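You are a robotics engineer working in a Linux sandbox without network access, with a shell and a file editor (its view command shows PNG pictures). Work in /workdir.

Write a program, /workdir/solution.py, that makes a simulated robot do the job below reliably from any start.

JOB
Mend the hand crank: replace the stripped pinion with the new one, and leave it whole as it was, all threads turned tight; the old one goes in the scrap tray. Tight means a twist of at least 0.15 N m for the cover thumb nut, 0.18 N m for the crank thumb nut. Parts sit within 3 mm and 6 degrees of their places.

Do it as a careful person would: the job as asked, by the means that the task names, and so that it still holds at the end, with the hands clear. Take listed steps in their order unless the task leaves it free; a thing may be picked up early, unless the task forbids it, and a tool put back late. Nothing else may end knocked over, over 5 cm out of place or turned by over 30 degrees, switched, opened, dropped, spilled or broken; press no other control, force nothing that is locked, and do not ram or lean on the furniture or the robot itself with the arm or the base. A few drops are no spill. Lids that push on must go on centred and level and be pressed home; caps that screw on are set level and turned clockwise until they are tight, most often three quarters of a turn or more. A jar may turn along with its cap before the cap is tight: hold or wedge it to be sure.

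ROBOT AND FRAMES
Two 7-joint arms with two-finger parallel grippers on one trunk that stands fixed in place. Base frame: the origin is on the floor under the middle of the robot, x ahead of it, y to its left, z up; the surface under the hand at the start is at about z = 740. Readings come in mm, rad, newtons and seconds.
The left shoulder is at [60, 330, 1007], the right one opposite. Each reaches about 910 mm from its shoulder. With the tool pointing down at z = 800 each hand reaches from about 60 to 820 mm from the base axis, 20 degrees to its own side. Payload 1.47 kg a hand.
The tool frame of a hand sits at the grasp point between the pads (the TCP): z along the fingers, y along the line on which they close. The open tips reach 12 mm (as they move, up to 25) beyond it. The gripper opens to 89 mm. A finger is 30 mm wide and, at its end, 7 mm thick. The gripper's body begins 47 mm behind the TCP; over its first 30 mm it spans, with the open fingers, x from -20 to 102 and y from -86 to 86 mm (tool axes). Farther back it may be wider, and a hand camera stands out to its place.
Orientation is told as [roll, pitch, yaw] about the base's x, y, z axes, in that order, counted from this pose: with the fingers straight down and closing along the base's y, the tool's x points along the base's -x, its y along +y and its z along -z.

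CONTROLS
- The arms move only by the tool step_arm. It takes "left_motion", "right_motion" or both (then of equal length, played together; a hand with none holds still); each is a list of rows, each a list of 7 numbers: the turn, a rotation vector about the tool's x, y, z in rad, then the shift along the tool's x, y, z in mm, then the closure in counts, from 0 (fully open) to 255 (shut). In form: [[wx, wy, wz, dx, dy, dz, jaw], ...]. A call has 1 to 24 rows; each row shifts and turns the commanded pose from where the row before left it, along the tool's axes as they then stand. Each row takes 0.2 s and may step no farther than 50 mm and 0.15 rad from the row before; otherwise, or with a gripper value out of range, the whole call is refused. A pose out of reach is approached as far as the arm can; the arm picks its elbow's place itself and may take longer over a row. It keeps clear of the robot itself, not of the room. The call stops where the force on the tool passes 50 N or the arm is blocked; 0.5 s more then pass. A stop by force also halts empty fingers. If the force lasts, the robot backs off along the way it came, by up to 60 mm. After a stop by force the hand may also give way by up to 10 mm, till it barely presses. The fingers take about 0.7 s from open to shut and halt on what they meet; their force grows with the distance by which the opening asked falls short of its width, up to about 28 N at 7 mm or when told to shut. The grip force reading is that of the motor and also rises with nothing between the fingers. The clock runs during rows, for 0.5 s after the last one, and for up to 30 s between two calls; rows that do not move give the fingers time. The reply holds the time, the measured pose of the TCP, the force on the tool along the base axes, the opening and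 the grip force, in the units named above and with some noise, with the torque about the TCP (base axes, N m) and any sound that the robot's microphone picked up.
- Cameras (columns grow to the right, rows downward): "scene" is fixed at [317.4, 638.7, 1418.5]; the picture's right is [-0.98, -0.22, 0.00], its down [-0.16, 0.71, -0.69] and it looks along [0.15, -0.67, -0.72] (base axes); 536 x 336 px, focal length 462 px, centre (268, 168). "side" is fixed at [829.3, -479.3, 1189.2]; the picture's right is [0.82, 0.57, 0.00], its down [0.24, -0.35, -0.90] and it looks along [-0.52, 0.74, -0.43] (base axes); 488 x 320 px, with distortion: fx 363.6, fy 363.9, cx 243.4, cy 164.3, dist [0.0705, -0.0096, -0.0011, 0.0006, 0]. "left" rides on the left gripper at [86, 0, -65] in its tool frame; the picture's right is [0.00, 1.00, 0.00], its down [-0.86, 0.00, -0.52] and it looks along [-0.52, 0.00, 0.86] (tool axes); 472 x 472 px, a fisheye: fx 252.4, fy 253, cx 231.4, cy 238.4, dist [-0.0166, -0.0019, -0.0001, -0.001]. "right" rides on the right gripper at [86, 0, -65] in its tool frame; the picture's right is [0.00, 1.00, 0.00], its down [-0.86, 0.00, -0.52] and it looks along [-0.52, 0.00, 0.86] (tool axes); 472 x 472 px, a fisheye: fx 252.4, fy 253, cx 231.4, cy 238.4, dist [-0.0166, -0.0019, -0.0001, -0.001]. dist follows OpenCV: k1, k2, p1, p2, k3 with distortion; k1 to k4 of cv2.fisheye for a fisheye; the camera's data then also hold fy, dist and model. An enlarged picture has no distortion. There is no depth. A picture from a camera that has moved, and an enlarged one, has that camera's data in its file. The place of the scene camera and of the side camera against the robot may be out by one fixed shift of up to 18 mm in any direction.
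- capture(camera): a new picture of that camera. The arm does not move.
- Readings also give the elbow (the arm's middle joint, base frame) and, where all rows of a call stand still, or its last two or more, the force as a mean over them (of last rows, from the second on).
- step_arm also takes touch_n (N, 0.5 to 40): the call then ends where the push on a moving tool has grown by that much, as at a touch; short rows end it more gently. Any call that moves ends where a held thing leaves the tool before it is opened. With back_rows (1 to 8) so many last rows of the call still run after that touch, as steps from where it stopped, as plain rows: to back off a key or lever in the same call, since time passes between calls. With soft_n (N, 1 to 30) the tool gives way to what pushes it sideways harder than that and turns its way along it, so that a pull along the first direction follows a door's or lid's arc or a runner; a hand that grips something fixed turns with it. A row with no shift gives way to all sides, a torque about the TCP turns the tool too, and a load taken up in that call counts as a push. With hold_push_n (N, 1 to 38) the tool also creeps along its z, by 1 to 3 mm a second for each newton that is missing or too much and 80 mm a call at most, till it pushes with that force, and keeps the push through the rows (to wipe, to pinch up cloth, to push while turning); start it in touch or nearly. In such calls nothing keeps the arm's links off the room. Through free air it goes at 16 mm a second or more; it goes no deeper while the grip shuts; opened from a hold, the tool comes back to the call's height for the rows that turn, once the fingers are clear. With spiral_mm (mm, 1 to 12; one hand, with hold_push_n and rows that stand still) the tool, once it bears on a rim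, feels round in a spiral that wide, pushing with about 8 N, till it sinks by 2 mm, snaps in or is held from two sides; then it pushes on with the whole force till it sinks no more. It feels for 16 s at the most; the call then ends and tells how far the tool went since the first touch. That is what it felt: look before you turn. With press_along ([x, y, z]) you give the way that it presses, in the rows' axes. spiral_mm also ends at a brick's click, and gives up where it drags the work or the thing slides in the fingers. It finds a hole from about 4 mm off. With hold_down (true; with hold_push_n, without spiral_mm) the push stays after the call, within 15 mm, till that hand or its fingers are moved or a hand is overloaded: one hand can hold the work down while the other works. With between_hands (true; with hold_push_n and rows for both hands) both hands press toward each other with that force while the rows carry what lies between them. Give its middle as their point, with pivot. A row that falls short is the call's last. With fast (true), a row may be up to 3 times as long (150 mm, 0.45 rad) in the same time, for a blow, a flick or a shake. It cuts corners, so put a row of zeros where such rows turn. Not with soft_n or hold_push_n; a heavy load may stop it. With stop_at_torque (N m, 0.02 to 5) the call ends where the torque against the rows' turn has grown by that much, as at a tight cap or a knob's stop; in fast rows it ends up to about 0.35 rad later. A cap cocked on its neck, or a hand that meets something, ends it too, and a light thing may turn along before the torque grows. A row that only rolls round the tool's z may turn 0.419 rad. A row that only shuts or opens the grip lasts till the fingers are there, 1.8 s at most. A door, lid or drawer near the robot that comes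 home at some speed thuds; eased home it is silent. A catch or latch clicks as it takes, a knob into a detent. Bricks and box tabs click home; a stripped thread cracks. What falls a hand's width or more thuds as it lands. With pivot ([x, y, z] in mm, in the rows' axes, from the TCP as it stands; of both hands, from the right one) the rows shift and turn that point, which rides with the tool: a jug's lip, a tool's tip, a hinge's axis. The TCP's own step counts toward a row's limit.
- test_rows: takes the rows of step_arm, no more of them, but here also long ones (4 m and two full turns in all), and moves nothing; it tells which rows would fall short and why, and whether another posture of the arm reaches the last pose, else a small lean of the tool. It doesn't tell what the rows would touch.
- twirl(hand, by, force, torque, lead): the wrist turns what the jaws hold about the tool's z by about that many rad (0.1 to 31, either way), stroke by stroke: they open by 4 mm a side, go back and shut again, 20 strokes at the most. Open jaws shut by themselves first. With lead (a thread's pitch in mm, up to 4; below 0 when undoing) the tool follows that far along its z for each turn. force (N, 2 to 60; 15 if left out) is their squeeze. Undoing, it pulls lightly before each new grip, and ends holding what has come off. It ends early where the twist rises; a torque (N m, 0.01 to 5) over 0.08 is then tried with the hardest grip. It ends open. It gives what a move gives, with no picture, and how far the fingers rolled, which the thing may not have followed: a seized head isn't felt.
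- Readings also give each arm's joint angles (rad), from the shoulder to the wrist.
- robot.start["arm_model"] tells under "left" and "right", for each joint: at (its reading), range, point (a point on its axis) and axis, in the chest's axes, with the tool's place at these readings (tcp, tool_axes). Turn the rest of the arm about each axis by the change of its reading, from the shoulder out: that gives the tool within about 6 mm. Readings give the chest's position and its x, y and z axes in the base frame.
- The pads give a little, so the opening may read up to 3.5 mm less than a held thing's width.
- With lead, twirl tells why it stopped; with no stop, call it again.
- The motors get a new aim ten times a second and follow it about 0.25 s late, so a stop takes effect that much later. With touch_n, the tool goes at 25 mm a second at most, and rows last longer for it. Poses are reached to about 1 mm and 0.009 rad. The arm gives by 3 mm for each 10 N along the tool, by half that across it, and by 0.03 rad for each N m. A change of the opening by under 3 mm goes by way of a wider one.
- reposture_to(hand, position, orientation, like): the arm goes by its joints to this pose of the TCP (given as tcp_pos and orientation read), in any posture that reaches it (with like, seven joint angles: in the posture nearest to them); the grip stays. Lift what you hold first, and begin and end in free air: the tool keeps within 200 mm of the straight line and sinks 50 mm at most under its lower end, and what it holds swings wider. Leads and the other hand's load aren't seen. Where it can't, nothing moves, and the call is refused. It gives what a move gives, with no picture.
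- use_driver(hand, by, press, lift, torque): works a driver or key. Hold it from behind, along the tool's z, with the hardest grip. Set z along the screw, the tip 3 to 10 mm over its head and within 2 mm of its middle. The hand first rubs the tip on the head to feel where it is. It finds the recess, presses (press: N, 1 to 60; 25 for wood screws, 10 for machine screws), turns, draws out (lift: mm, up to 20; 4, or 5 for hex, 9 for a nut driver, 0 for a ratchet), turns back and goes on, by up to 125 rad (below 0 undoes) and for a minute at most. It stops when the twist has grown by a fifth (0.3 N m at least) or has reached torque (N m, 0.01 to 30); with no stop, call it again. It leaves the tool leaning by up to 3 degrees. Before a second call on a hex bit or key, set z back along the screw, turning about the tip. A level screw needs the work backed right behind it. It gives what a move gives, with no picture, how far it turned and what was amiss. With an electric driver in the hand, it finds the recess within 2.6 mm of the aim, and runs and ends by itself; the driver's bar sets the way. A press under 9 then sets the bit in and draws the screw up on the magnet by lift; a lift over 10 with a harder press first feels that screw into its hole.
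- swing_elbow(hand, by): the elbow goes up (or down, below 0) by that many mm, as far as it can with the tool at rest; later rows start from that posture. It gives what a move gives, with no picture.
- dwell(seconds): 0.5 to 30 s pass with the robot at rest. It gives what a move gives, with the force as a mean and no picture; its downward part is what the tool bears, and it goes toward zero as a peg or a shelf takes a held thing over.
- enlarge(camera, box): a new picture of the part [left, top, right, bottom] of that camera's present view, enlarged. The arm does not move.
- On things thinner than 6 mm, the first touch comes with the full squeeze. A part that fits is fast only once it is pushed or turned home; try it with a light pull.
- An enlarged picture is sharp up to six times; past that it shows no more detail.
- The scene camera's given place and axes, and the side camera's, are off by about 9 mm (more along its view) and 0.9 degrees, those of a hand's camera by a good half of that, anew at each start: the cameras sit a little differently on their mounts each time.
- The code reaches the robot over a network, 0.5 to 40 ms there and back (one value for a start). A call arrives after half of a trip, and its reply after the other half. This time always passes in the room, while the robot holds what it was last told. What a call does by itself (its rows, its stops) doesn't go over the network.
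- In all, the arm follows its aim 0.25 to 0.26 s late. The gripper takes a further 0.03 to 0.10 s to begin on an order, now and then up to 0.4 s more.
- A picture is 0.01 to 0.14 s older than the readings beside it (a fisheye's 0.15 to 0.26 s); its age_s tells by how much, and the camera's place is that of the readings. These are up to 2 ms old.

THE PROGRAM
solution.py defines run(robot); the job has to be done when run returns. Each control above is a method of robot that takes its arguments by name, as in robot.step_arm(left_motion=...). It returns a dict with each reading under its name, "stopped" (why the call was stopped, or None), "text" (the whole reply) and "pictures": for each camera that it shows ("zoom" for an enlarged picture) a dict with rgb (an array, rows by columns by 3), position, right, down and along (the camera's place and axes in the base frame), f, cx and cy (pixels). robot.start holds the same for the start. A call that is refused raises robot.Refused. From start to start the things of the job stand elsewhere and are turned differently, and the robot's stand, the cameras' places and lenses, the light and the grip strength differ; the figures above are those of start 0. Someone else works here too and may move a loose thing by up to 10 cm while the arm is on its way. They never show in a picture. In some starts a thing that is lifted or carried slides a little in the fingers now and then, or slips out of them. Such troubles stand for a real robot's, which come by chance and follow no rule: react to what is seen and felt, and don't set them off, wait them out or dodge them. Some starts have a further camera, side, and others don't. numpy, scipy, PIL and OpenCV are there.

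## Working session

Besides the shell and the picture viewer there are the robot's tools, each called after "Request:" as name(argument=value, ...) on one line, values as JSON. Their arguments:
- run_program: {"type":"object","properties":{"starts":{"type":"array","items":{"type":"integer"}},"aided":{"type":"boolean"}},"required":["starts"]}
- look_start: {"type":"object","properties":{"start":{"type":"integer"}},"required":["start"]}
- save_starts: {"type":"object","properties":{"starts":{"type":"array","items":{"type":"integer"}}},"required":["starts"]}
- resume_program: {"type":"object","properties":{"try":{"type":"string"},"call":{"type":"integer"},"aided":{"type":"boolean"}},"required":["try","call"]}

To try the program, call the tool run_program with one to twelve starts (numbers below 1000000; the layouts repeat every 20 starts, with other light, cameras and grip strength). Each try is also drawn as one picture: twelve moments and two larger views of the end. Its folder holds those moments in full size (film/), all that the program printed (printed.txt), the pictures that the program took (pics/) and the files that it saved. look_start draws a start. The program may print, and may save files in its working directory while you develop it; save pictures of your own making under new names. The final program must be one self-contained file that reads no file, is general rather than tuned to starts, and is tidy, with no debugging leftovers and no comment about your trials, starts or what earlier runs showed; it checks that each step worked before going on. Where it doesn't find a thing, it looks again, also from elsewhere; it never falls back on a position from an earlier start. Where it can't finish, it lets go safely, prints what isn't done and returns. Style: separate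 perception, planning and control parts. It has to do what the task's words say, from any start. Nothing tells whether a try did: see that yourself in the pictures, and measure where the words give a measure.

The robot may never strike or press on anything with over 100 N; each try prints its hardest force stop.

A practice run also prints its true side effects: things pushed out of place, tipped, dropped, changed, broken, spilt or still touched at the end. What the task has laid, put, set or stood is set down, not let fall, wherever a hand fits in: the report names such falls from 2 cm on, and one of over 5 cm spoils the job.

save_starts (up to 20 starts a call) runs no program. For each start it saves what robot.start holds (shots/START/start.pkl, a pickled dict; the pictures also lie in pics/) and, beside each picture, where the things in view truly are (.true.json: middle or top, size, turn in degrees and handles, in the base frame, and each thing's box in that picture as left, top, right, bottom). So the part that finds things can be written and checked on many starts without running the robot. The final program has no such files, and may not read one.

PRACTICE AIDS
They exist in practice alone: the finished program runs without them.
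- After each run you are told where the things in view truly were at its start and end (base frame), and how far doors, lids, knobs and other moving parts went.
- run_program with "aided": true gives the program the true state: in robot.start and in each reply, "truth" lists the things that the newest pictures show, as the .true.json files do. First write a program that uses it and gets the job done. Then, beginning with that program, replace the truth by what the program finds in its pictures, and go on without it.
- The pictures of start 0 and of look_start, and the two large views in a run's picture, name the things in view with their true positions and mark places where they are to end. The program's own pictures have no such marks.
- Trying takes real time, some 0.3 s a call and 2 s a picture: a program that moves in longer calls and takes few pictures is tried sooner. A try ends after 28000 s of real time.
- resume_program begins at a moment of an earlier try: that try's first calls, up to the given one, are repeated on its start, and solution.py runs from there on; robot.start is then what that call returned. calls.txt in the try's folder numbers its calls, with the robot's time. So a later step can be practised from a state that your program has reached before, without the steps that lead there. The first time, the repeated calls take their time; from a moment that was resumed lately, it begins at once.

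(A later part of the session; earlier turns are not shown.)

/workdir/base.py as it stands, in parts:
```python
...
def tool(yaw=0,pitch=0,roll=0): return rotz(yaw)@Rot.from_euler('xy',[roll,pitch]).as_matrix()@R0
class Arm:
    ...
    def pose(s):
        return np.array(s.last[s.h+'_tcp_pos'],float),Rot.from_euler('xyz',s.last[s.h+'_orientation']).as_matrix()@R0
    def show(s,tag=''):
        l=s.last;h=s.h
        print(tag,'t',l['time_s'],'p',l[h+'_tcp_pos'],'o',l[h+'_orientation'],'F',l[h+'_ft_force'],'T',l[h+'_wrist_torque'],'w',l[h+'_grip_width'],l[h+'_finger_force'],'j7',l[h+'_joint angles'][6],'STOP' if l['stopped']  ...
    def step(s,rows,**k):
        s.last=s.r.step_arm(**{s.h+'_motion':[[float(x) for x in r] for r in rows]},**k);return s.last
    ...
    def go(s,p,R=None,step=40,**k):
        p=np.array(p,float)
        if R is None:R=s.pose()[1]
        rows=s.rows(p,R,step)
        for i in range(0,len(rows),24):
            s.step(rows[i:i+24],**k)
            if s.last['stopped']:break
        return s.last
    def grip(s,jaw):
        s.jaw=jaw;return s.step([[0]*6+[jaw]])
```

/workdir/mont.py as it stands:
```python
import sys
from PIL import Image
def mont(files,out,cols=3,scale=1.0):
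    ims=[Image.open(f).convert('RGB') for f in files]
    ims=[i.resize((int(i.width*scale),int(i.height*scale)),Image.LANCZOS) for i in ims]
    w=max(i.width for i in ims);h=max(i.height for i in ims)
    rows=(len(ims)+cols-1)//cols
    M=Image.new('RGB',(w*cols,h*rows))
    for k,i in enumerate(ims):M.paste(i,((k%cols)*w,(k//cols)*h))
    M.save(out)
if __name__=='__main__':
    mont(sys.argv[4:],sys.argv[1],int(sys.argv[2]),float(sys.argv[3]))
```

```bash
cd /workdir; ls -R runs/002_start0; head -c 600 runs/002_start0/printed.txt; cat runs/002_start0/calls.txt; python3 mont.py v/a.png 3 1.3 runs/002_start0/pics/00[2-7]*.png
```

```text
runs/002_start0:
calls.txt
film
film.png
pics
printed.txt
solution.py

runs/002_start0/film:
00_0s.png
01_0s.png
02_0s.png
03_5s.png
04_5s.png
05_5s.png
06_5s.png
07_5s.png
08_5s.png
09_7s.png
10_7s.png
11_7s.png

runs/002_start0/pics:
000_left.json
000_left.png
000_right.json
000_right.png
000_scene.json
000_scene.png
000_side.json
000_side.png
001_zoom.json
001_zoom.png
003_left.json
003_left.png
004_zoom.json
004_zoom.png
005_zoom.json
005_zoom.png
006_zoom.json
006_zoom.png
007_zoom.json
007_zoom.png
008_zoom.json
008_zoom.png
010_left.json
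010_left.png
011_zoom.json
011_zoom.png
014_zoom.json
014_zoom.png
015_zoom.json
015_zoom.png
016_zoom.json
016_zoom.png
018_zoom.json
018_zoom.png
/workdir/runs/002_start0 True
['Refused', 'start']
[{'name': 'hand crank body', 'centre': [464.0, 231.0, 796.0], 'size': [168.0, 100.0, 88.0], 'yaw': -64.0, 'tilt': 0, 'foot_top_z': [752.0, 840.0]}, {'name': 'new pinion', 'centre': [500.0, 78.0, 760.0], 'size': [24.0, 24.0, 16.0], 'yaw': 137.0, 'tilt': 0, 'foot_top_z': [752.0, 768.0]}, {'name': 'gear cover', 'centre': [469.0, 221.0, 793.0], 'size': [109.0, 99.0, 34.0], 'yaw': -64.0, 'tilt': 0, 'foot_top_z': [776.0, 810.0]}, {'name': 'crank arm', 'centre': [453.0, 254.0, 843.0], 'size': [114.0, 26.0, 63.0], 'yaw': -64.0, 'tilt': 0, 'foot_top_z'1 0.1 s enlarge
2 2.1 s step_arm
3 2.1 s capture
4 2.2 s enlarge
5 2.2 s enlarge
6 2.2 s enlarge
7 2.2 s enlarge
8 2.3 s enlarge
9 3.8 s step_arm
10 3.8 s capture
11 3.9 s enlarge
12 5.2 s step_arm
13 5.2 s enlarge
14 5.3 s enlarge
15 5.3 s enlarge
16 7.2 s step_arm
17 7.2 s enlarge
```

View /workdir/v/a.png

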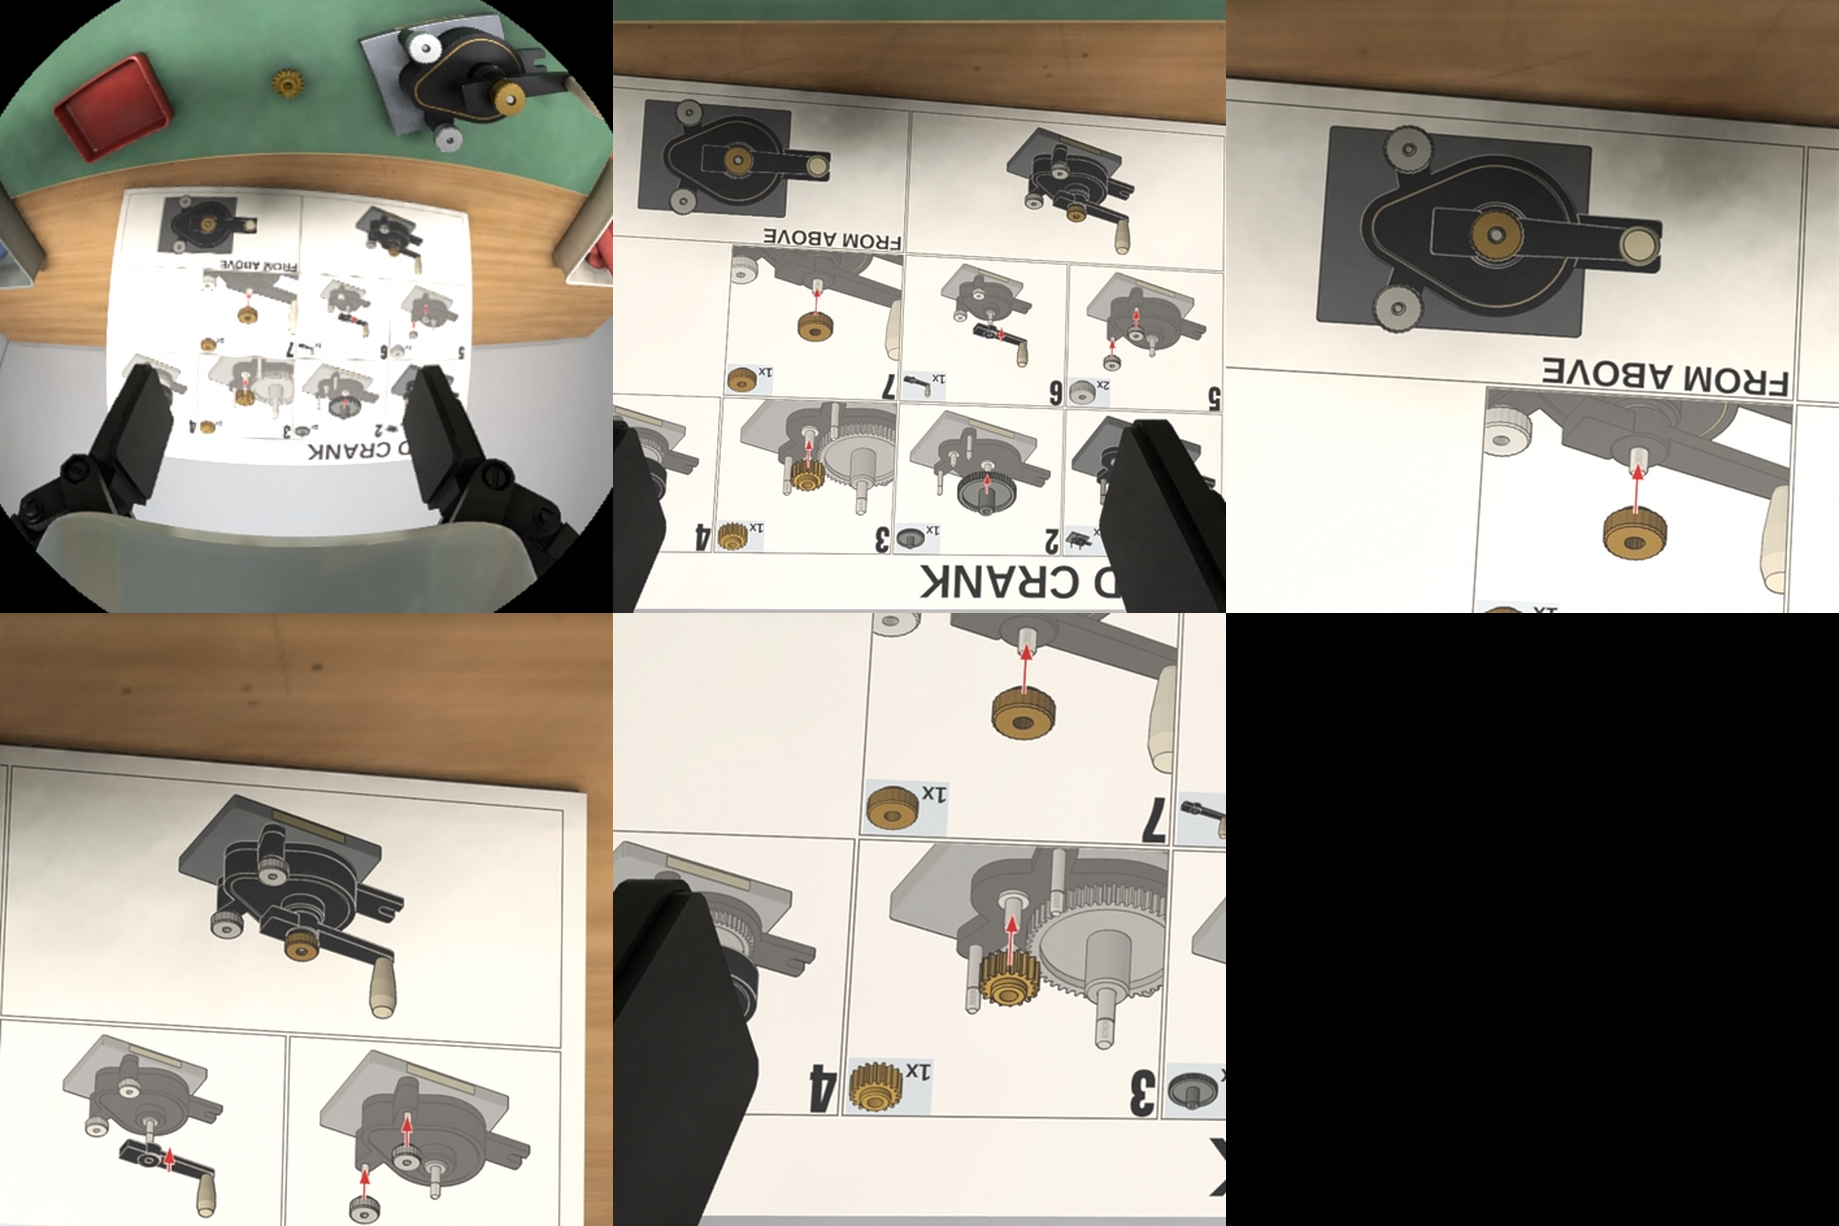

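```bash
cd /workdir; python3 mont.py v/a.png 3 1.3 runs/002_start0/pics/01[0-8]*.png
```

```text
(no output)
```

View /workdir/v/a.png

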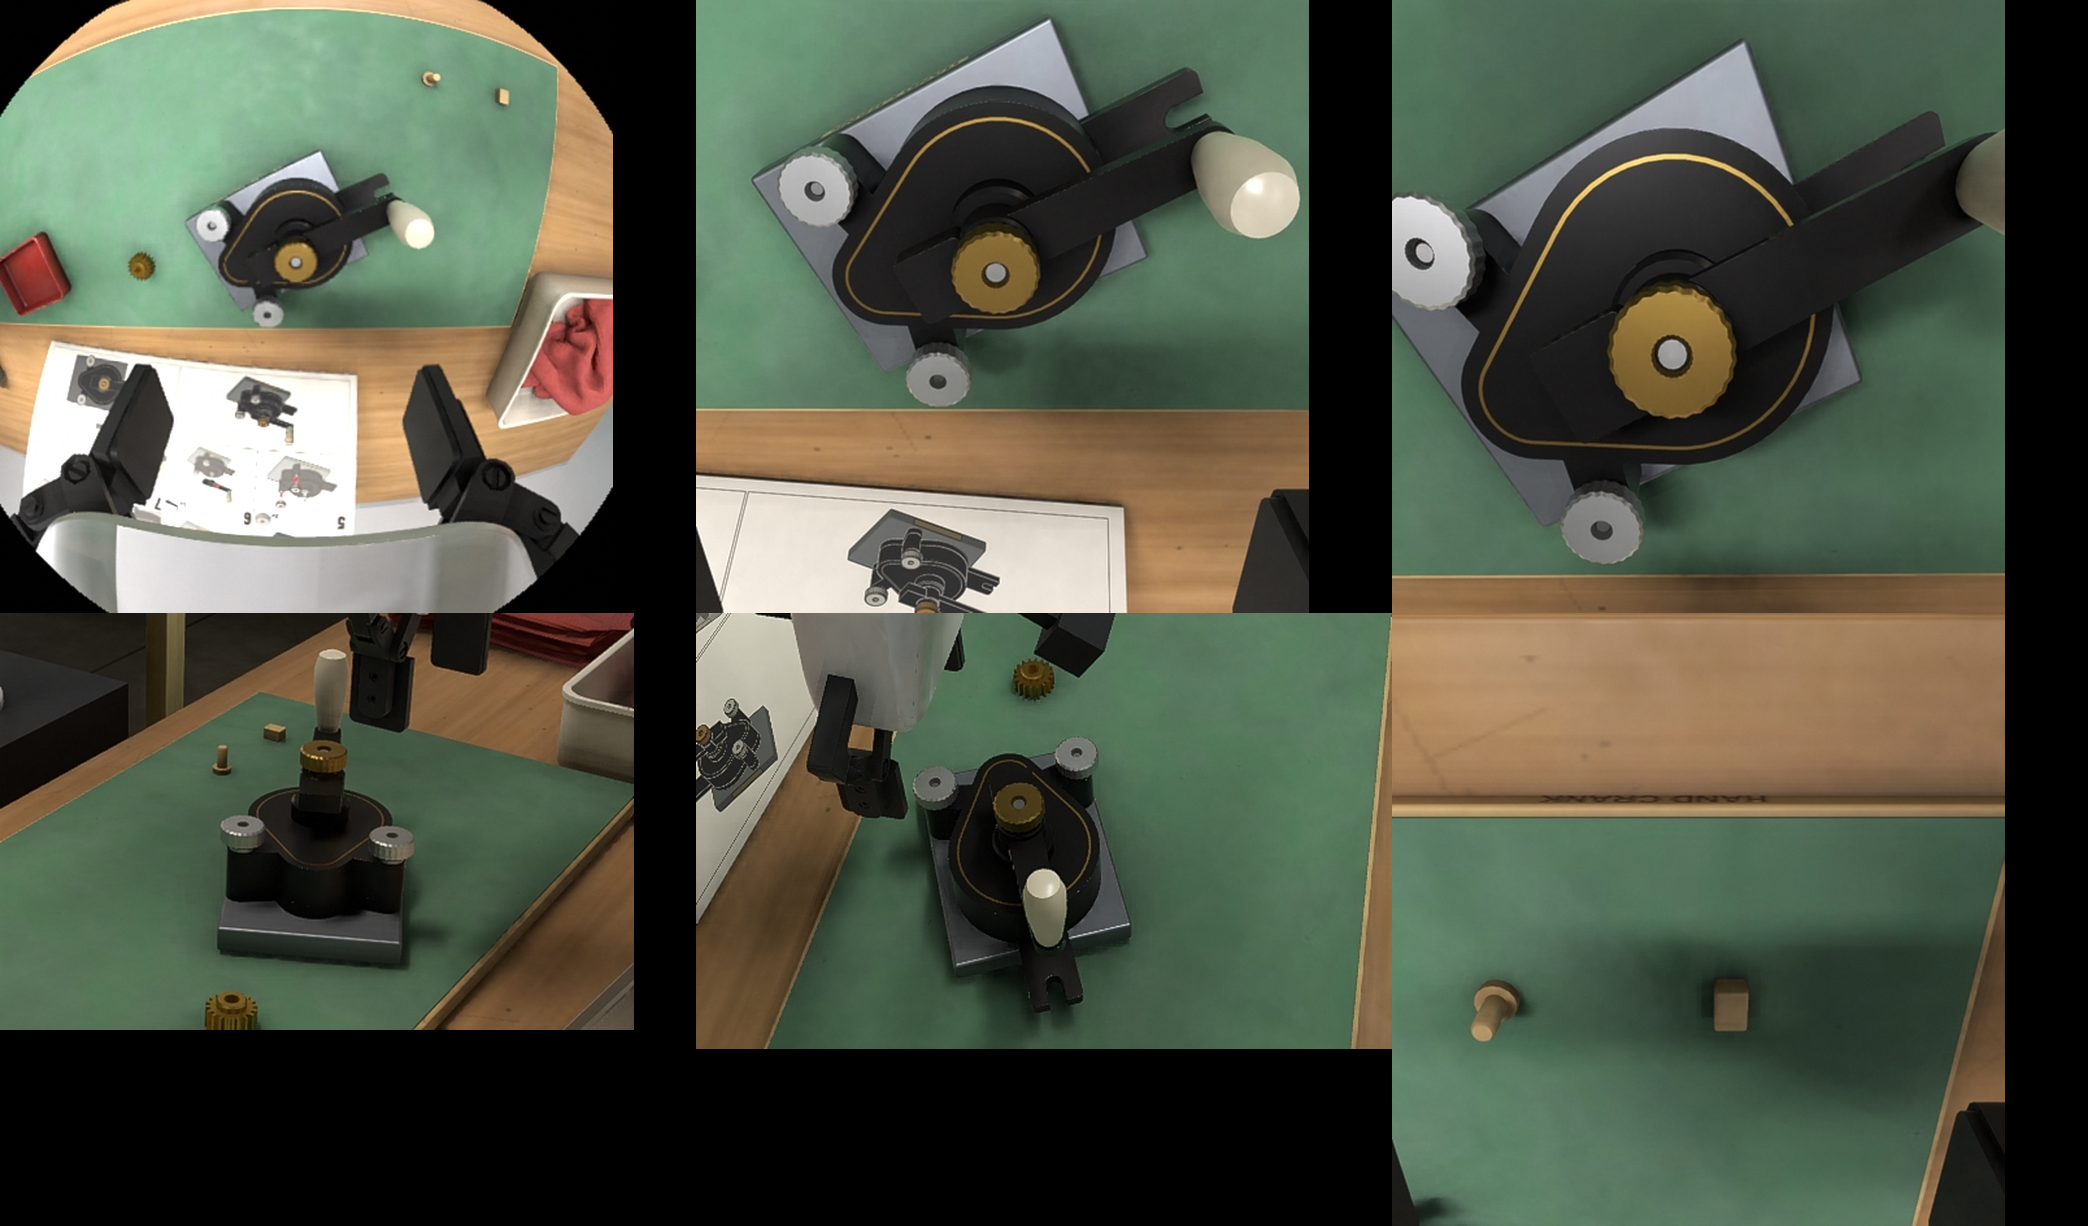

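```bash
cd /workdir; cat >> base.py <<'E'
CAMP=np.array([86,0,-65.]);CAMR=np.array([[0,1,0],[-.8572,0,-.515],[-.515,0,.8572]])
def project(pic,P):
    q=np.array([pic['right'],pic['down'],pic['along']])@(np.array(P,float)-pic['position'])
    r=np.hypot(q[0],q[1])+1e-12
    if pic.get('model')=='fisheye':
        t=np.arctan2(r,q[2]);k=pic['dist'];d=t*(1+k[0]*t**2+k[1]*t**4+k[2]*t**6+k[3]*t**8)
        return np.array([pic['cx']+pic['f']*d*q[0]/r,pic['cy']+pic['fy']*d*q[1]/r])
    return np.array([pic['cx']+pic['f']*q[0]/q[2],pic['cy']+pic['f']*q[1]/q[2]])
def zoom(A,P,half,cam=None):
    cam=cam or A.h
    pic=dict(A.r.start['pictures'][cam])
    if cam==A.h:
        p,R=A.pose();pic['position']=p+R@CAMP
        pic['right'],pic['down'],pic['along']=(R@CAMR.T).T
    c=project(pic,P);h=half*pic['f']/np.linalg.norm(np.array(P)-pic['position'])
    H,W=pic['rgb'].shape[:2]
    b=[max(0,c[0]-h),max(0,c[1]-h),min(W,c[0]+h),min(H,c[1]+h)]
    return A.r.enlarge(camera=cam,box=[int(round(x)) for x in b])['pictures']['zoom']
def truth(r,name):
    return [t for t in r.get('truth',[]) if t['name']==name]
E
cat > prog.py <<'E'
def run(robot):
    L=Arm(robot,'left');R=Arm(robot,'right')
    L.go([540,120,1060],tool(0,-0.6));L.show()
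    robot.capture(camera='left')
    zoom(L,[745,230,930],60);zoom(L,[745,130,930],60);zoom(L,[745,-70,930],60)
    L.go([464,231,1000],tool(0));
    R.go([380,-100,900],tool(0))
    for yaw,tgt in [(0.45,[464,231,810])]:
        Rr=tool(yaw,-0.8)
        d=Rr@CAMR[2]
    # side view of crank, by the left camera
    Rr=tool(0.45,-0.7)
    cam=np.array([464,232,0])-200*np.array([np.cos(.45),np.sin(.45),0])+[0,0,835]
    p=cam-Rr@CAMP;print(p)
    L.go([350,180,950],tool(0.45,-.7));L.show()
    L.go(p,Rr);L.show()
    robot.capture(camera='left')
    zoom(L,[464,232,810],90)
    zoom(L,[464,232,825],35)
    zoom(L,[447,173,795],35)
    L.go([350,180,950],tool(0.45,-.7));L.show()
    L.go([350,50,900],tool(0));L.show()
    R.go([350,-200,800],tool(1.2,-0.7));R.show()
    for jaw in [0,100,150,180,200,255]:
        L.jaw=jaw
        L.go([350,50,795],tool(0));L.grip(jaw);L.show('jaw %d'%jaw)
        L.go([350,50,755],tool(0),step=2,touch_n=3);L.show('touch')
        L.step([[0]*6+[jaw]]*3);L.show('still')
        if jaw in(0,180):zoom(R,[350,50,800],80)
    L.go([350,50,900],tool(0));L.show()
    for i in range(3):
        L.step([[0]*6+[255]]*3);L.show('still')
    L.step([[0,0,0,10,0,0,255]]+[[0]*6+[255]]*3);L.show('x+10')
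    L.step([[0,0,0,-10,0,0,255]]+[[0]*6+[255]]*3);L.show('x-10')
    L.step([[0,0,0,1,0,0,255]]+[[0]*6+[255]]*3);L.show('x+1')
    L.step([[0,0,0,1,0,0,255]]+[[0]*6+[255]]*3);L.show('x+1')
    L.step([[0,0,0,-1,0,0,255]]+[[0]*6+[255]]*3);L.show('x-1')
    for i in range(4):
        L.go([350,50,900],tool(0));L.show('servo')
E
cat base.py prog.py > solution.py
```

```text
(no output)
```

Request:
run_program(starts=[0], aided=true)

```text
start 0: the program ran to its end; ended at 63 s after 55 calls; force stops 0; side effects: none; picture: runs/003_start0/film.png
truly, at the start (base frame, mm): hand crank body middle [464.0, 231.0, 796.0], turned -64.0 degrees; new pinion middle [500.0, 78.0, 760.0], turned 137.0 degrees; gear cover middle [469.0, 221.0, 793.0], turned -64.0 degrees; crank arm middle [453.0, 254.0, 843.0], turned -64.0 degrees; cover thumb nut middle [447.0, 173.0, 806.0], turned -64.0 degrees; cover thumb nut middle [521.0, 208.0, 806.0], turned -64.0 degrees; crank thumb nut middle [464.0, 232.0, 835.0], turned -64.0 degrees; scrap top [500.0, -89.0, 756.0], turned 104.0 degrees; scrap tray middle [500.0, -89.0, 763.0], turned 104.0 degrees; hand crank board middle [425.0, 90.0, 755.0], turned -90.0 degrees; hand crank leaflet middle [725.0, 82.0, 873.0], turned -96.0 degrees
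truly, at the end (base frame, mm): hand crank body middle [464.0, 231.0, 796.0], turned -64.0 degrees; large gear middle [464.0, 232.0, 795.0], turned -64.0 degrees; new pinion middle [500.0, 78.0, 760.0], turned 137.0 degrees; gear cover middle [469.0, 221.0, 793.0], turned -64.0 degrees; crank arm middle [453.0, 255.0, 843.0], turned -64.0 degrees; cover thumb nut middle [447.0, 173.0, 806.0], turned -64.0 degrees; cover thumb nut middle [521.0, 208.0, 806.0], turned -64.0 degrees; crank thumb nut middle [464.0, 232.0, 835.0], turned -64.0 degrees; scrap top [500.0, -89.0, 756.0], turned 104.0 degrees; hand crank board middle [425.0, 90.0, 755.0], turned -90.0 degrees; scrap tray middle [500.0, -89.0, 763.0], turned 104.0 degrees; blue shorts middle [596.0, -445.0, 771.0]; grey mending basket middle [610.0, -444.0, 770.0], turned -90.0 degrees; hand crank leaflet middle [725.0, 82.0, 873.0], turned -96.0 degrees; folded blue shorts middle [370.0, -622.0, 763.0], turned -90.0 degrees
9 p [349.3, 49.4, 777.3] o [0.0, 0.001, 0.0] F [0.3, 0.8, -0.6] T [-0.01, 0.02, 0.0] w 18.5 0.2 j7 -2.496 STOP stopped in row 11 (left hand): the force on the tool changed by as much as was asked; the commanded pose now lies on the row's line, as far along as the tool got
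still t 43.0 p [349.8, 50.7, 777.5] o [0.0, 0.001, 0.0] F [0.6, -0.3, 0.0] T [0.0, 0.02, 0.02] w 18.5 0.0 j7 -2.499  
jaw 255 t 45.0 p [350.4, 49.8, 794.6] o [0.002, -0.007, 0.0] F [0.4, -0.1, 0.0] T [-0.01, 0.02, 0.02] w 0.1 22.6 j7 -2.442  
touch t 47.8 p [350.0, 49.1, 776.3] o [0.0, 0.002, 0.0] F [0.5, -0.9, 0.4] T [0.0, 0.0, -0.02] w 0.1 22.8 j7 -2.496 STOP stopped in row 12 (left hand): the force on the tool changed by as much as was asked; the commanded pose now lies on the row's line, as far along as the tool got
still t 48.9 p [350.0, 49.0, 776.3] o [0.0, 0.002, 0.0] F [0.8, -0.3, -0.2] T [-0.01, -0.05, -0.02] w 0.1 22.3 j7 -2.496  
 t 50.4 p [349.3, 51.0, 899.6] o [-0.005, -0.002, 0.0] F [0.9, -0.7, 0.1] T [0.03, 0.01, -0.02] w 0.1 22.9 j7 -2.307  
still t 51.5 p [349.2, 50.7, 899.4] o [-0.003, -0.002, 0.0] F [0.3, -0.1, 0.5] T [-0.02, 0.0, -0.04] w 0.1 22.5 j7 -2.307  
still t 52.7 p [349.2, 50.7, 899.5] o [-0.005, -0.002, 0.0] F [0.3, 0.3, 1.1] T [0.0, 0.0, 0.0] w 0.1 22.9 j7 -2.307  
still t 53.8 p [349.2, 50.7, 899.5] o [-0.005, -0.002, 0.0] F [-0.8, -0.9, -0.4] T [0.0, -0.01, -0.01] w 0.1 23.0 j7 -2.307  
x+10 t 55.1 p [339.2, 51.0, 899.5] o [-0.005, -0.002, 0.0] F [-0.1, -0.3, -0.1] T [-0.04, 0.0, 0.02] w 0.1 22.9 j7 -2.281  
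x-10 t 56.5 p [349.1, 51.3, 899.2] o [-0.003, -0.002, 0.0] F [0.5, 0.2, 0.0] T [0.01, 0.0, 0.02] w 0.1 22.8 j7 -2.307  
x+1 t 57.8 p [348.1, 51.0, 900.2] o [-0.003, -0.002, 0.0] F [0.2, -0.6, 0.9] T [-0.04, -0.01, 0.0] w 0.1 23.1 j7 -2.306  
x+1 t 59.1 p [347.1, 50.6, 900.3] o [-0.005, -0.002, 0.0] F [0.2, -0.4, 0.2] T [-0.01, 0.01, 0.0] w 0.1 22.2 j7 -2.302  
x-1 t 60.5 p [348.0, 51.1, 900.4] o [-0.003, -0.002, 0.0] F [-0.1, 0.1, -0.9] T [0.03, 0.01, 0.01] w 0.1 22.3 j7 -2.306  
servo t 61.2 p [350.1, 49.7, 899.6] o [-0.005, 0.0, 0.0] F [0.1, 0.2, -1.0] T [0.0, -0.03, 0.02] w 0.1 22.3 j7 -2.309  
servo t 61.9 p [350.0, 49.6, 899.5] o [0.005, 0.002, 0.0] F [0.5, -0.2, 0.9] T [0.03, -0.01, 0.0] w 0.1 22.8 j7 -2.307  
servo t 62.7 p [349.9, 50.6, 900.8] o [0.004, 0.0, 0.0] F [0.7, -0.5, 0.8] T [-0.01, 0.0, -0.02] w 0.1 22.8 j7 -2.306  
servo t 63.4 p [351.1, 49.2, 899.0] o [-0.003, 0.0, 0.0] F [0.3, 0.9, 0.0] T [0.06, 0.02, -0.01] w 0.1 22.2 j7 -2.313
```

```bash
cd /workdir; d=$(ls -d runs/* | tail -1); cat $d/printed.txt; python3 mont.py v/a.png 4 1.0 $(ls $d/pics/*.png | grep -v 000_)
```

```text
 t 1.8 p [539.2, 119.2, 1059.2] o [0.004, -0.592, -0.002] F [-0.4, -0.4, -0.4] T [0.02, 0.03, -0.01] w 88.7 0.0 j7 -2.203  
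[380.84423036 191.83118424 840.68797893]
 t 6.7 p [349.0, 181.5, 948.3] o [0.006, -0.708, 0.452] F [0.7, -0.5, -0.3] T [0.02, 0.02, 0.0] w 88.7 0.1 j7 -1.292  
 t 7.8 p [380.3, 191.4, 839.2] o [0.005, -0.698, 0.443] F [0.3, -0.2, -0.8] T [0.02, -0.02, 0.04] w 88.7 0.1 j7 -0.929  
 t 9.1 p [349.2, 180.6, 951.8] o [-0.007, -0.699, 0.452] F [-0.4, -0.9, 0.3] T [0.0, 0.03, 0.01] w 88.7 0.0 j7 -1.312  
 t 10.8 p [351.5, 50.2, 900.1] o [0.003, 0.002, 0.007] F [0.1, 1.5, 0.5] T [0.01, 0.0, 0.0] w 88.7 0.1 j7 -2.295  
 t 13.2 p [355.4, -185.6, 816.0] o [0.063, -0.604, 0.99] F [-0.4, -0.5, -0.5] T [-0.02, -0.01, 0.02] w 88.8 0.0 j7 -3.068  
jaw 0 t 15.1 p [350.1, 49.8, 794.3] o [-0.002, 0.002, -0.002] F [0.0, 0.3, -0.1] T [0.0, 0.0, -0.03] w 88.7 0.1 j7 -2.459  
touch t 19.1 p [350.4, 48.9, 764.5] o [0.0, 0.002, -0.002] F [0.5, 0.3, 0.8] T [0.05, -0.01, -0.01] w 88.7 0.2 j7 -2.552 STOP stopped in row 17 (left hand): the force on the tool changed by as much as was asked; the commanded pose now lies on the row's line, as far along as the tool got
still t 20.2 p [350.4, 48.9, 764.5] o [0.0, 0.002, -0.002] F [0.3, -0.3, 0.4] T [0.04, -0.02, 0.02] w 88.7 0.5 j7 -2.552  
jaw 100 t 21.7 p [349.7, 50.9, 794.8] o [0.002, -0.007, -0.002] F [-0.2, 0.4, 0.5] T [-0.01, -0.01, 0.0] w 54.0 0.0 j7 -2.452  
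touch t 24.8 p [349.8, 49.9, 774.2] o [0.0, 0.001, -0.002] F [0.6, 0.2, 0.1] T [0.03, -0.01, -0.04] w 54.0 0.1 j7 -2.519 STOP stopped in row 13 (left hand): the force on the tool changed by as much as was asked; the commanded pose now lies on the row's line, as far along as the tool got
still t 25.9 p [349.8, 50.0, 774.3] o [0.0, 0.001, 0.0] F [-0.9, 0.2, 0.5] T [-0.04, 0.04, 0.0] w 54.0 0.0 j7 -2.519  
jaw 150 t 27.9 p [349.9, 50.8, 795.1] o [0.0, 0.001, 0.0] F [0.2, -0.7, 0.6] T [-0.02, -0.02, 0.01] w 36.9 0.0 j7 -2.463  
touch t 30.7 p [350.4, 50.3, 776.6] o [0.0, 0.001, 0.0] F [-0.5, -0.3, -0.6] T [0.01, 0.01, -0.01] w 36.9 0.1 j7 -2.508 STOP stopped in row 12 (left hand): the force on the tool changed by as much as was asked; the commanded pose now lies on the row's line, as far along as the tool got
still t 31.9 p [350.2, 51.1, 776.4] o [0.0, 0.001, 0.0] F [-0.2, -0.4, 0.1] T [-0.04, -0.03, 0.0] w 36.9 0.0 j7 -2.51  
jaw 180 t 33.3 p [349.8, 49.6, 794.9] o [0.0, 0.001, 0.0] F [-1.5, -0.3, 0.0] T [0.02, 0.01, 0.0] w 26.0 0.1 j7 -2.459  
touch t 36.1 p [350.4, 49.4, 777.1] o [0.0, 0.001, 0.0] F [0.6, 0.1, -0.2] T [-0.02, 0.0, -0.01] w 26.0 0.1 j7 -2.503 STOP stopped in row 11 (left hand): the force on the tool changed by as much as was asked; the commanded pose now lies on the row's line, as far along as the tool got
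still t 37.2 p [350.4, 49.4, 777.1] o [0.0, 0.001, 0.0] F [0.2, -0.8, 1.2] T [0.01, 0.0, -0.01] w 26.0 0.1 j7 -2.503  
jaw 200 t 39.2 p [349.9, 50.0, 794.9] o [0.0, 0.001, 0.0] F [-0.1, 0.2, 0.1] T [-0.03, 0.0, 0.03] w 18.5 0.1 j7 -2.457  
touch t 41.9 p [349.3, 49.4, 777.3] o [0.0, 0.001, 0.0] F [0.3, 0.8, -0.6] T [-0.01, 0.02, 0.0] w 18.5 0.2 j7 -2.496 STOP stopped in row 11 (left hand): the force on the tool changed by as much as was asked; the commanded pose now lies on the row's line, as far along as the tool got
still t 43.0 p [349.8, 50.7, 777.5] o [0.0, 0.001, 0.0] F [0.6, -0.3, 0.0] T [0.0, 0.02, 0.02] w 18.5 0.0 j7 -2.499  
jaw 255 t 45.0 p [350.4, 49.8, 794.6] o [0.002, -0.007, 0.0] F [0.4, -0.1, 0.0] T [-0.01, 0.02, 0.02] w 0.1 22.6 j7 -2.442  
touch t 47.8 p [350.0, 49.1, 776.3] o [0.0, 0.002, 0.0] F [0.5, -0.9, 0.4] T [0.0, 0.0, -0.02] w 0.1 22.8 j7 -2.496 STOP stopped in row 12 (left hand): the force on the tool changed by as much as was asked; the commanded pose now lies on the row's line, as far along as the tool got
still t 48.9 p [350.0, 49.0, 776.3] o [0.0, 0.002, 0.0] F [0.8, -0.3, -0.2] T [-0.01, -0.05, -0.02] w 0.1 22.3 j7 -2.496  
 t 50.4 p [349.3, 51.0, 899.6] o [-0.005, -0.002, 0.0] F [0.9, -0.7, 0.1] T [0.03, 0.01, -0.02] w 0.1 22.9 j7 -2.307  
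still t 51.5 p [349.2, 50.7, 899.4] o [-0.003, -0.002, 0.0] F [0.3, -0.1, 0.5] T [-0.02, 0.0, -0.04] w 0.1 22.5 j7 -2.307  
still t 52.7 p [349.2, 50.7, 899.5] o [-0.005, -0.002, 0.0] F [0.3, 0.3, 1.1] T [0.0, 0.0, 0.0] w 0.1 22.9 j7 -2.307  
still t 53.8 p [349.2, 50.7, 899.5] o [-0.005, -0.002, 0.0] F [-0.8, -0.9, -0.4] T [0.0, -0.01, -0.01] w 0.1 23.0 j7 -2.307  
x+10 t 55.1 p [339.2, 51.0, 899.5] o [-0.005, -0.002, 0.0] F [-0.1, -0.3, -0.1] T [-0.04, 0.0, 0.02] w 0.1 22.9 j7 -2.281  
x-10 t 56.5 p [349.1, 51.3, 899.2] o [-0.003, -0.002, 0.0] F [0.5, 0.2, 0.0] T [0.01, 0.0, 0.02] w 0.1 22.8 j7 -2.307  
x+1 t 57.8 p [348.1, 51.0, 900.2] o [-0.003, -0.002, 0.0] F [0.2, -0.6, 0.9] T [-0.04, -0.01, 0.0] w 0.1 23.1 j7 -2.306  
x+1 t 59.1 p [347.1, 50.6, 900.3] o [-0.005, -0.002, 0.0] F [0.2, -0.4, 0.2] T [-0.01, 0.01, 0.0] w 0.1 22.2 j7 -2.302  
x-1 t 60.5 p [348.0, 51.1, 900.4] o [-0.003, -0.002, 0.0] F [-0.1, 0.1, -0.9] T [0.03, 0.01, 0.01] w 0.1 22.3 j7 -2.306  
servo t 61.2 p [350.1, 49.7, 899.6] o [-0.005, 0.0, 0.0] F [0.1, 0.2, -1.0] T [0.0, -0.03, 0.02] w 0.1 22.3 j7 -2.309  
servo t 61.9 p [350.0, 49.6, 899.5] o [0.005, 0.002, 0.0] F [0.5, -0.2, 0.9] T [0.03, -0.01, 0.0] w 0.1 22.8 j7 -2.307  
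servo t 62.7 p [349.9, 50.6, 900.8] o [0.004, 0.0, 0.0] F [0.7, -0.5, 0.8] T [-0.01, 0.0, -0.02] w 0.1 22.8 j7 -2.306  
servo t 63.4 p [351.1, 49.2, 899.0] o [-0.003, 0.0, 0.0] F [0.3, 0.9, 0.0] T [0.06, 0.02, -0.01] w 0.1 22.2 j7 -2.313  
```

View /workdir/v/a.png

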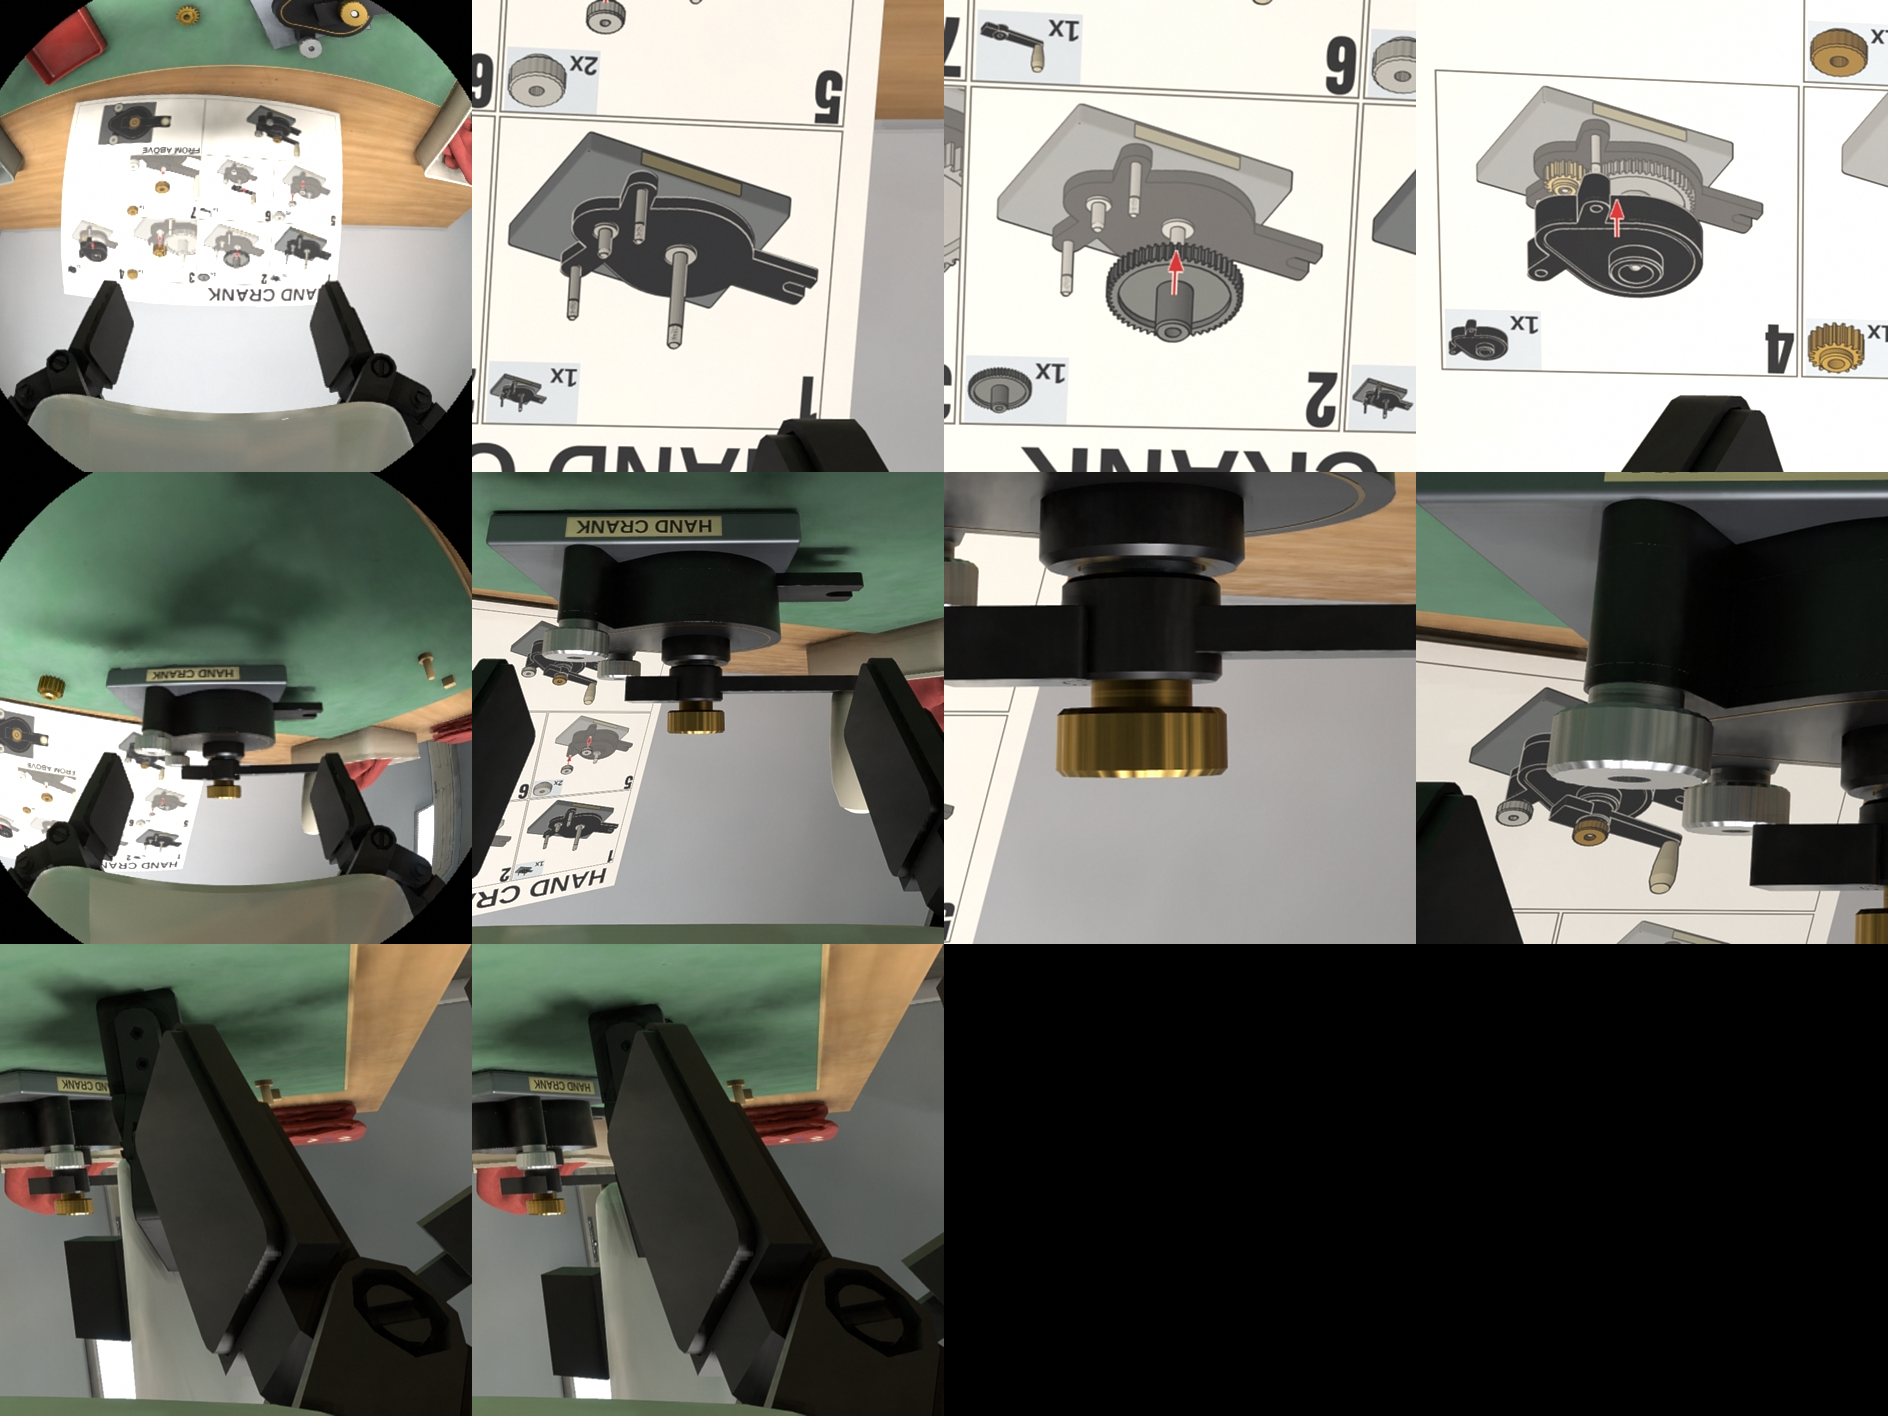

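```bash
cd /workdir; cat >> base.py <<'E'
def jaw_for(w): return float(np.interp(w,[0,18.5,26,36.9,54,88.7],[255,200,180,150,100,0]))
def tip(w): return float(np.interp(w,[0,18.5,26,36.9,54,88.7],[24.3,25.4,25.1,24.5,22.2,12.5]))
def extra(r):
    return ' | '.join(l for l in r['text'].split('\n') if not l.startswith(('left_','right_','time_s','chest')))
def tr(A,*names):
    r=A.r.capture(camera=A.h)
    for t in r.get('truth',[]):
        if any(n in t['name'] for n in names):print('   T',t['name'],t.get('centre'),t.get('size'),t.get('yaw'),t.get('tilt'),t.get('foot_top_z'))
def twirl(A,**k):
    A.last=A.r.twirl(hand=A.h,**k);A.show('twirl');print('   ',extra(A.last))
E
cat > prog.py <<'E'
def run(robot):
    L=Arm(robot,'left')
    L.jaw=jaw_for(42)
    L.go([464,232,920],tool(0));L.show()
    L.go([464,232,880],tool(0),step=10);L.show()
    L.go([464,232,858],tool(0),step=3,touch_n=5);L.show()
    zoom(L,[464,232,840],30)
    L.grip(255);L.show('grip')
    zoom(L,[464,232,840],30)
    twirl(L,by=-6.28,lead=-1.25,force=25,torque=0.6);tr(L,'crank t','crank arm','body')
    twirl(L,by=-6.28,lead=-1.25,force=25);tr(L,'crank t','crank arm','body')
    zoom(L,[464,232,840],30)
    twirl(L,by=-20,lead=-1.25,force=25);tr(L,'crank t','crank arm','body')
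    zoom(L,[464,232,840],30)
E
cat base.py prog.py > solution.py
cat > show.sh <<'E'
#!/bin/bash
# usage: show.sh [cols] [scale] [glob]
d=$(ls -dt runs/* | head -1); echo $d; python3 mont.py v/a.png ${1:-4} ${2:-0.8} $(ls $d/pics/*${3:-zoom}*.png | grep -v /000_)
E
chmod +x show.sh
```

```text
(no output)
```

Request:
run_program(starts=[0], aided=true)

```text
start 0: the program ran to its end; ended at 130 s after 14 calls; force stops 0; side effects: none; picture: runs/004_start0/film.png
truly, at the start (base frame, mm): hand crank body middle [464.0, 231.0, 796.0], turned -64.0 degrees; new pinion middle [500.0, 78.0, 760.0], turned 137.0 degrees; gear cover middle [469.0, 221.0, 793.0], turned -64.0 degrees; crank arm middle [453.0, 254.0, 843.0], turned -64.0 degrees; cover thumb nut middle [447.0, 173.0, 806.0], turned -64.0 degrees; cover thumb nut middle [521.0, 208.0, 806.0], turned -64.0 degrees; crank thumb nut middle [464.0, 232.0, 835.0], turned -64.0 degrees; scrap top [500.0, -89.0, 756.0], turned 104.0 degrees; scrap tray middle [500.0, -89.0, 763.0], turned 104.0 degrees; hand crank board middle [425.0, 90.0, 755.0], turned -90.0 degrees; hand crank leaflet middle [725.0, 82.0, 873.0], turned -96.0 degrees
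truly, at the end (base frame, mm): hand crank body middle [464.0, 231.0, 796.0], turned -64.0 degrees; new pinion middle [500.0, 78.0, 760.0], turned 137.0 degrees; gear cover middle [469.0, 221.0, 793.0], turned -64.0 degrees; crank arm middle [452.0, 256.0, 842.0], turned -64.0 degrees; cover thumb nut middle [447.0, 173.0, 806.0], turned -64.0 degrees; cover thumb nut middle [521.0, 209.0, 806.0], turned -64.0 degrees; crank thumb nut middle [464.0, 232.0, 840.0], turned 78.0 degrees; scrap top [500.0, -89.0, 756.0], turned 104.0 degrees; hand crank board middle [425.0, 90.0, 755.0], turned -90.0 degrees; hand crank leaflet middle [725.0, 82.0, 873.0], turned -96.0 degrees; scrap tray middle [500.0, -89.0, 763.0], turned 104.0 degrees; red t-shirt middle [615.0, 626.0, 776.0]; cream mending basket middle [610.0, 624.0, 770.0], turned -90.0 degrees
 t 1.6 p [464.0, 232.4, 919.7] o [0.0, 0.003, 0.002] F [-0.1, -0.3, -0.5] T [0.01, 0.05, -0.01] w 41.2 0.0 j7 -2.655  
 t 2.9 p [464.8, 232.1, 881.3] o [0.0, 0.001, 0.002] F [-0.4, -0.1, -0.1] T [0.0, -0.01, -0.01] w 41.2 0.0 j7 -2.733  
 t 5.1 p [463.5, 231.4, 857.5] o [0.002, -0.005, -0.007] F [0.7, -0.1, -0.3] T [0.03, -0.01, 0.0] w 41.2 0.0 j7 -2.829  
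grip t 6.2 p [463.5, 231.8, 857.6] o [0.002, -0.005, -0.007] F [-0.1, 1.1, -0.1] T [0.0, 0.01, 0.02] w 27.1 28.1 j7 -2.827  
twirl t 29.6 p [463.7, 231.9, 858.9] o [-0.002, 0.007, 3.135] F [-0.6, 0.1, -0.2] T [-0.03, 0.02, -0.01] w 40.2 0.1 j7 0.255  
    fingers rolled: -6.283 | strokes: 3
   T hand crank body [464.0, 231.0, 796.0] [168.0, 100.0, 88.0] -64.0 0 [752.0, 840.0]
   T crank arm [452.0, 256.0, 842.0] [114.0, 26.0, 63.0] -64.0 3 [808.0, 877.0]
   T crank thumb nut [464.0, 232.0, 836.0] [27.0, 27.0, 14.0] -64.0 0 [829.0, 843.0]
twirl t 65.3 p [463.9, 232.0, 859.8] o [-0.005, 0.008, 3.128] F [-0.4, -0.8, 0.1] T [0.0, -0.03, 0.04] w 40.2 0.1 j7 0.243  
    fingers rolled: -6.283 | strokes: 4
   T hand crank body [464.0, 231.0, 796.0] [168.0, 100.0, 88.0] -64.0 0 [752.0, 840.0]
   T crank arm [452.0, 256.0, 842.0] [114.0, 26.0, 63.0] -64.0 3 [808.0, 877.0]
   T crank thumb nut [464.0, 232.0, 837.0] [27.0, 27.0, 14.0] -64.0 0 [830.0, 844.0]
twirl t 130.3 p [463.9, 232.0, 863.7] o [-0.002, 0.009, -0.721] F [-0.3, 0.4, 0.3] T [-0.02, -0.02, 0.0] w 39.6 0.1 j7 2.662  
    fingers rolled: -15.01 | strokes: 6
   T hand crank body [464.0, 231.0, 796.0] [168.0, 100.0, 88.0] -64.0 0 [752.0, 840.0]
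   T crank arm [452.0, 256.0, 842.0] [114.0, 26.0, 63.0] -64.0 3 [808.0, 877.0]
   T crank thumb nut [464.0, 232.0, 840.0] [27.0, 27.0, 14.0] 78.0 0 [833.0, 847.0]
```

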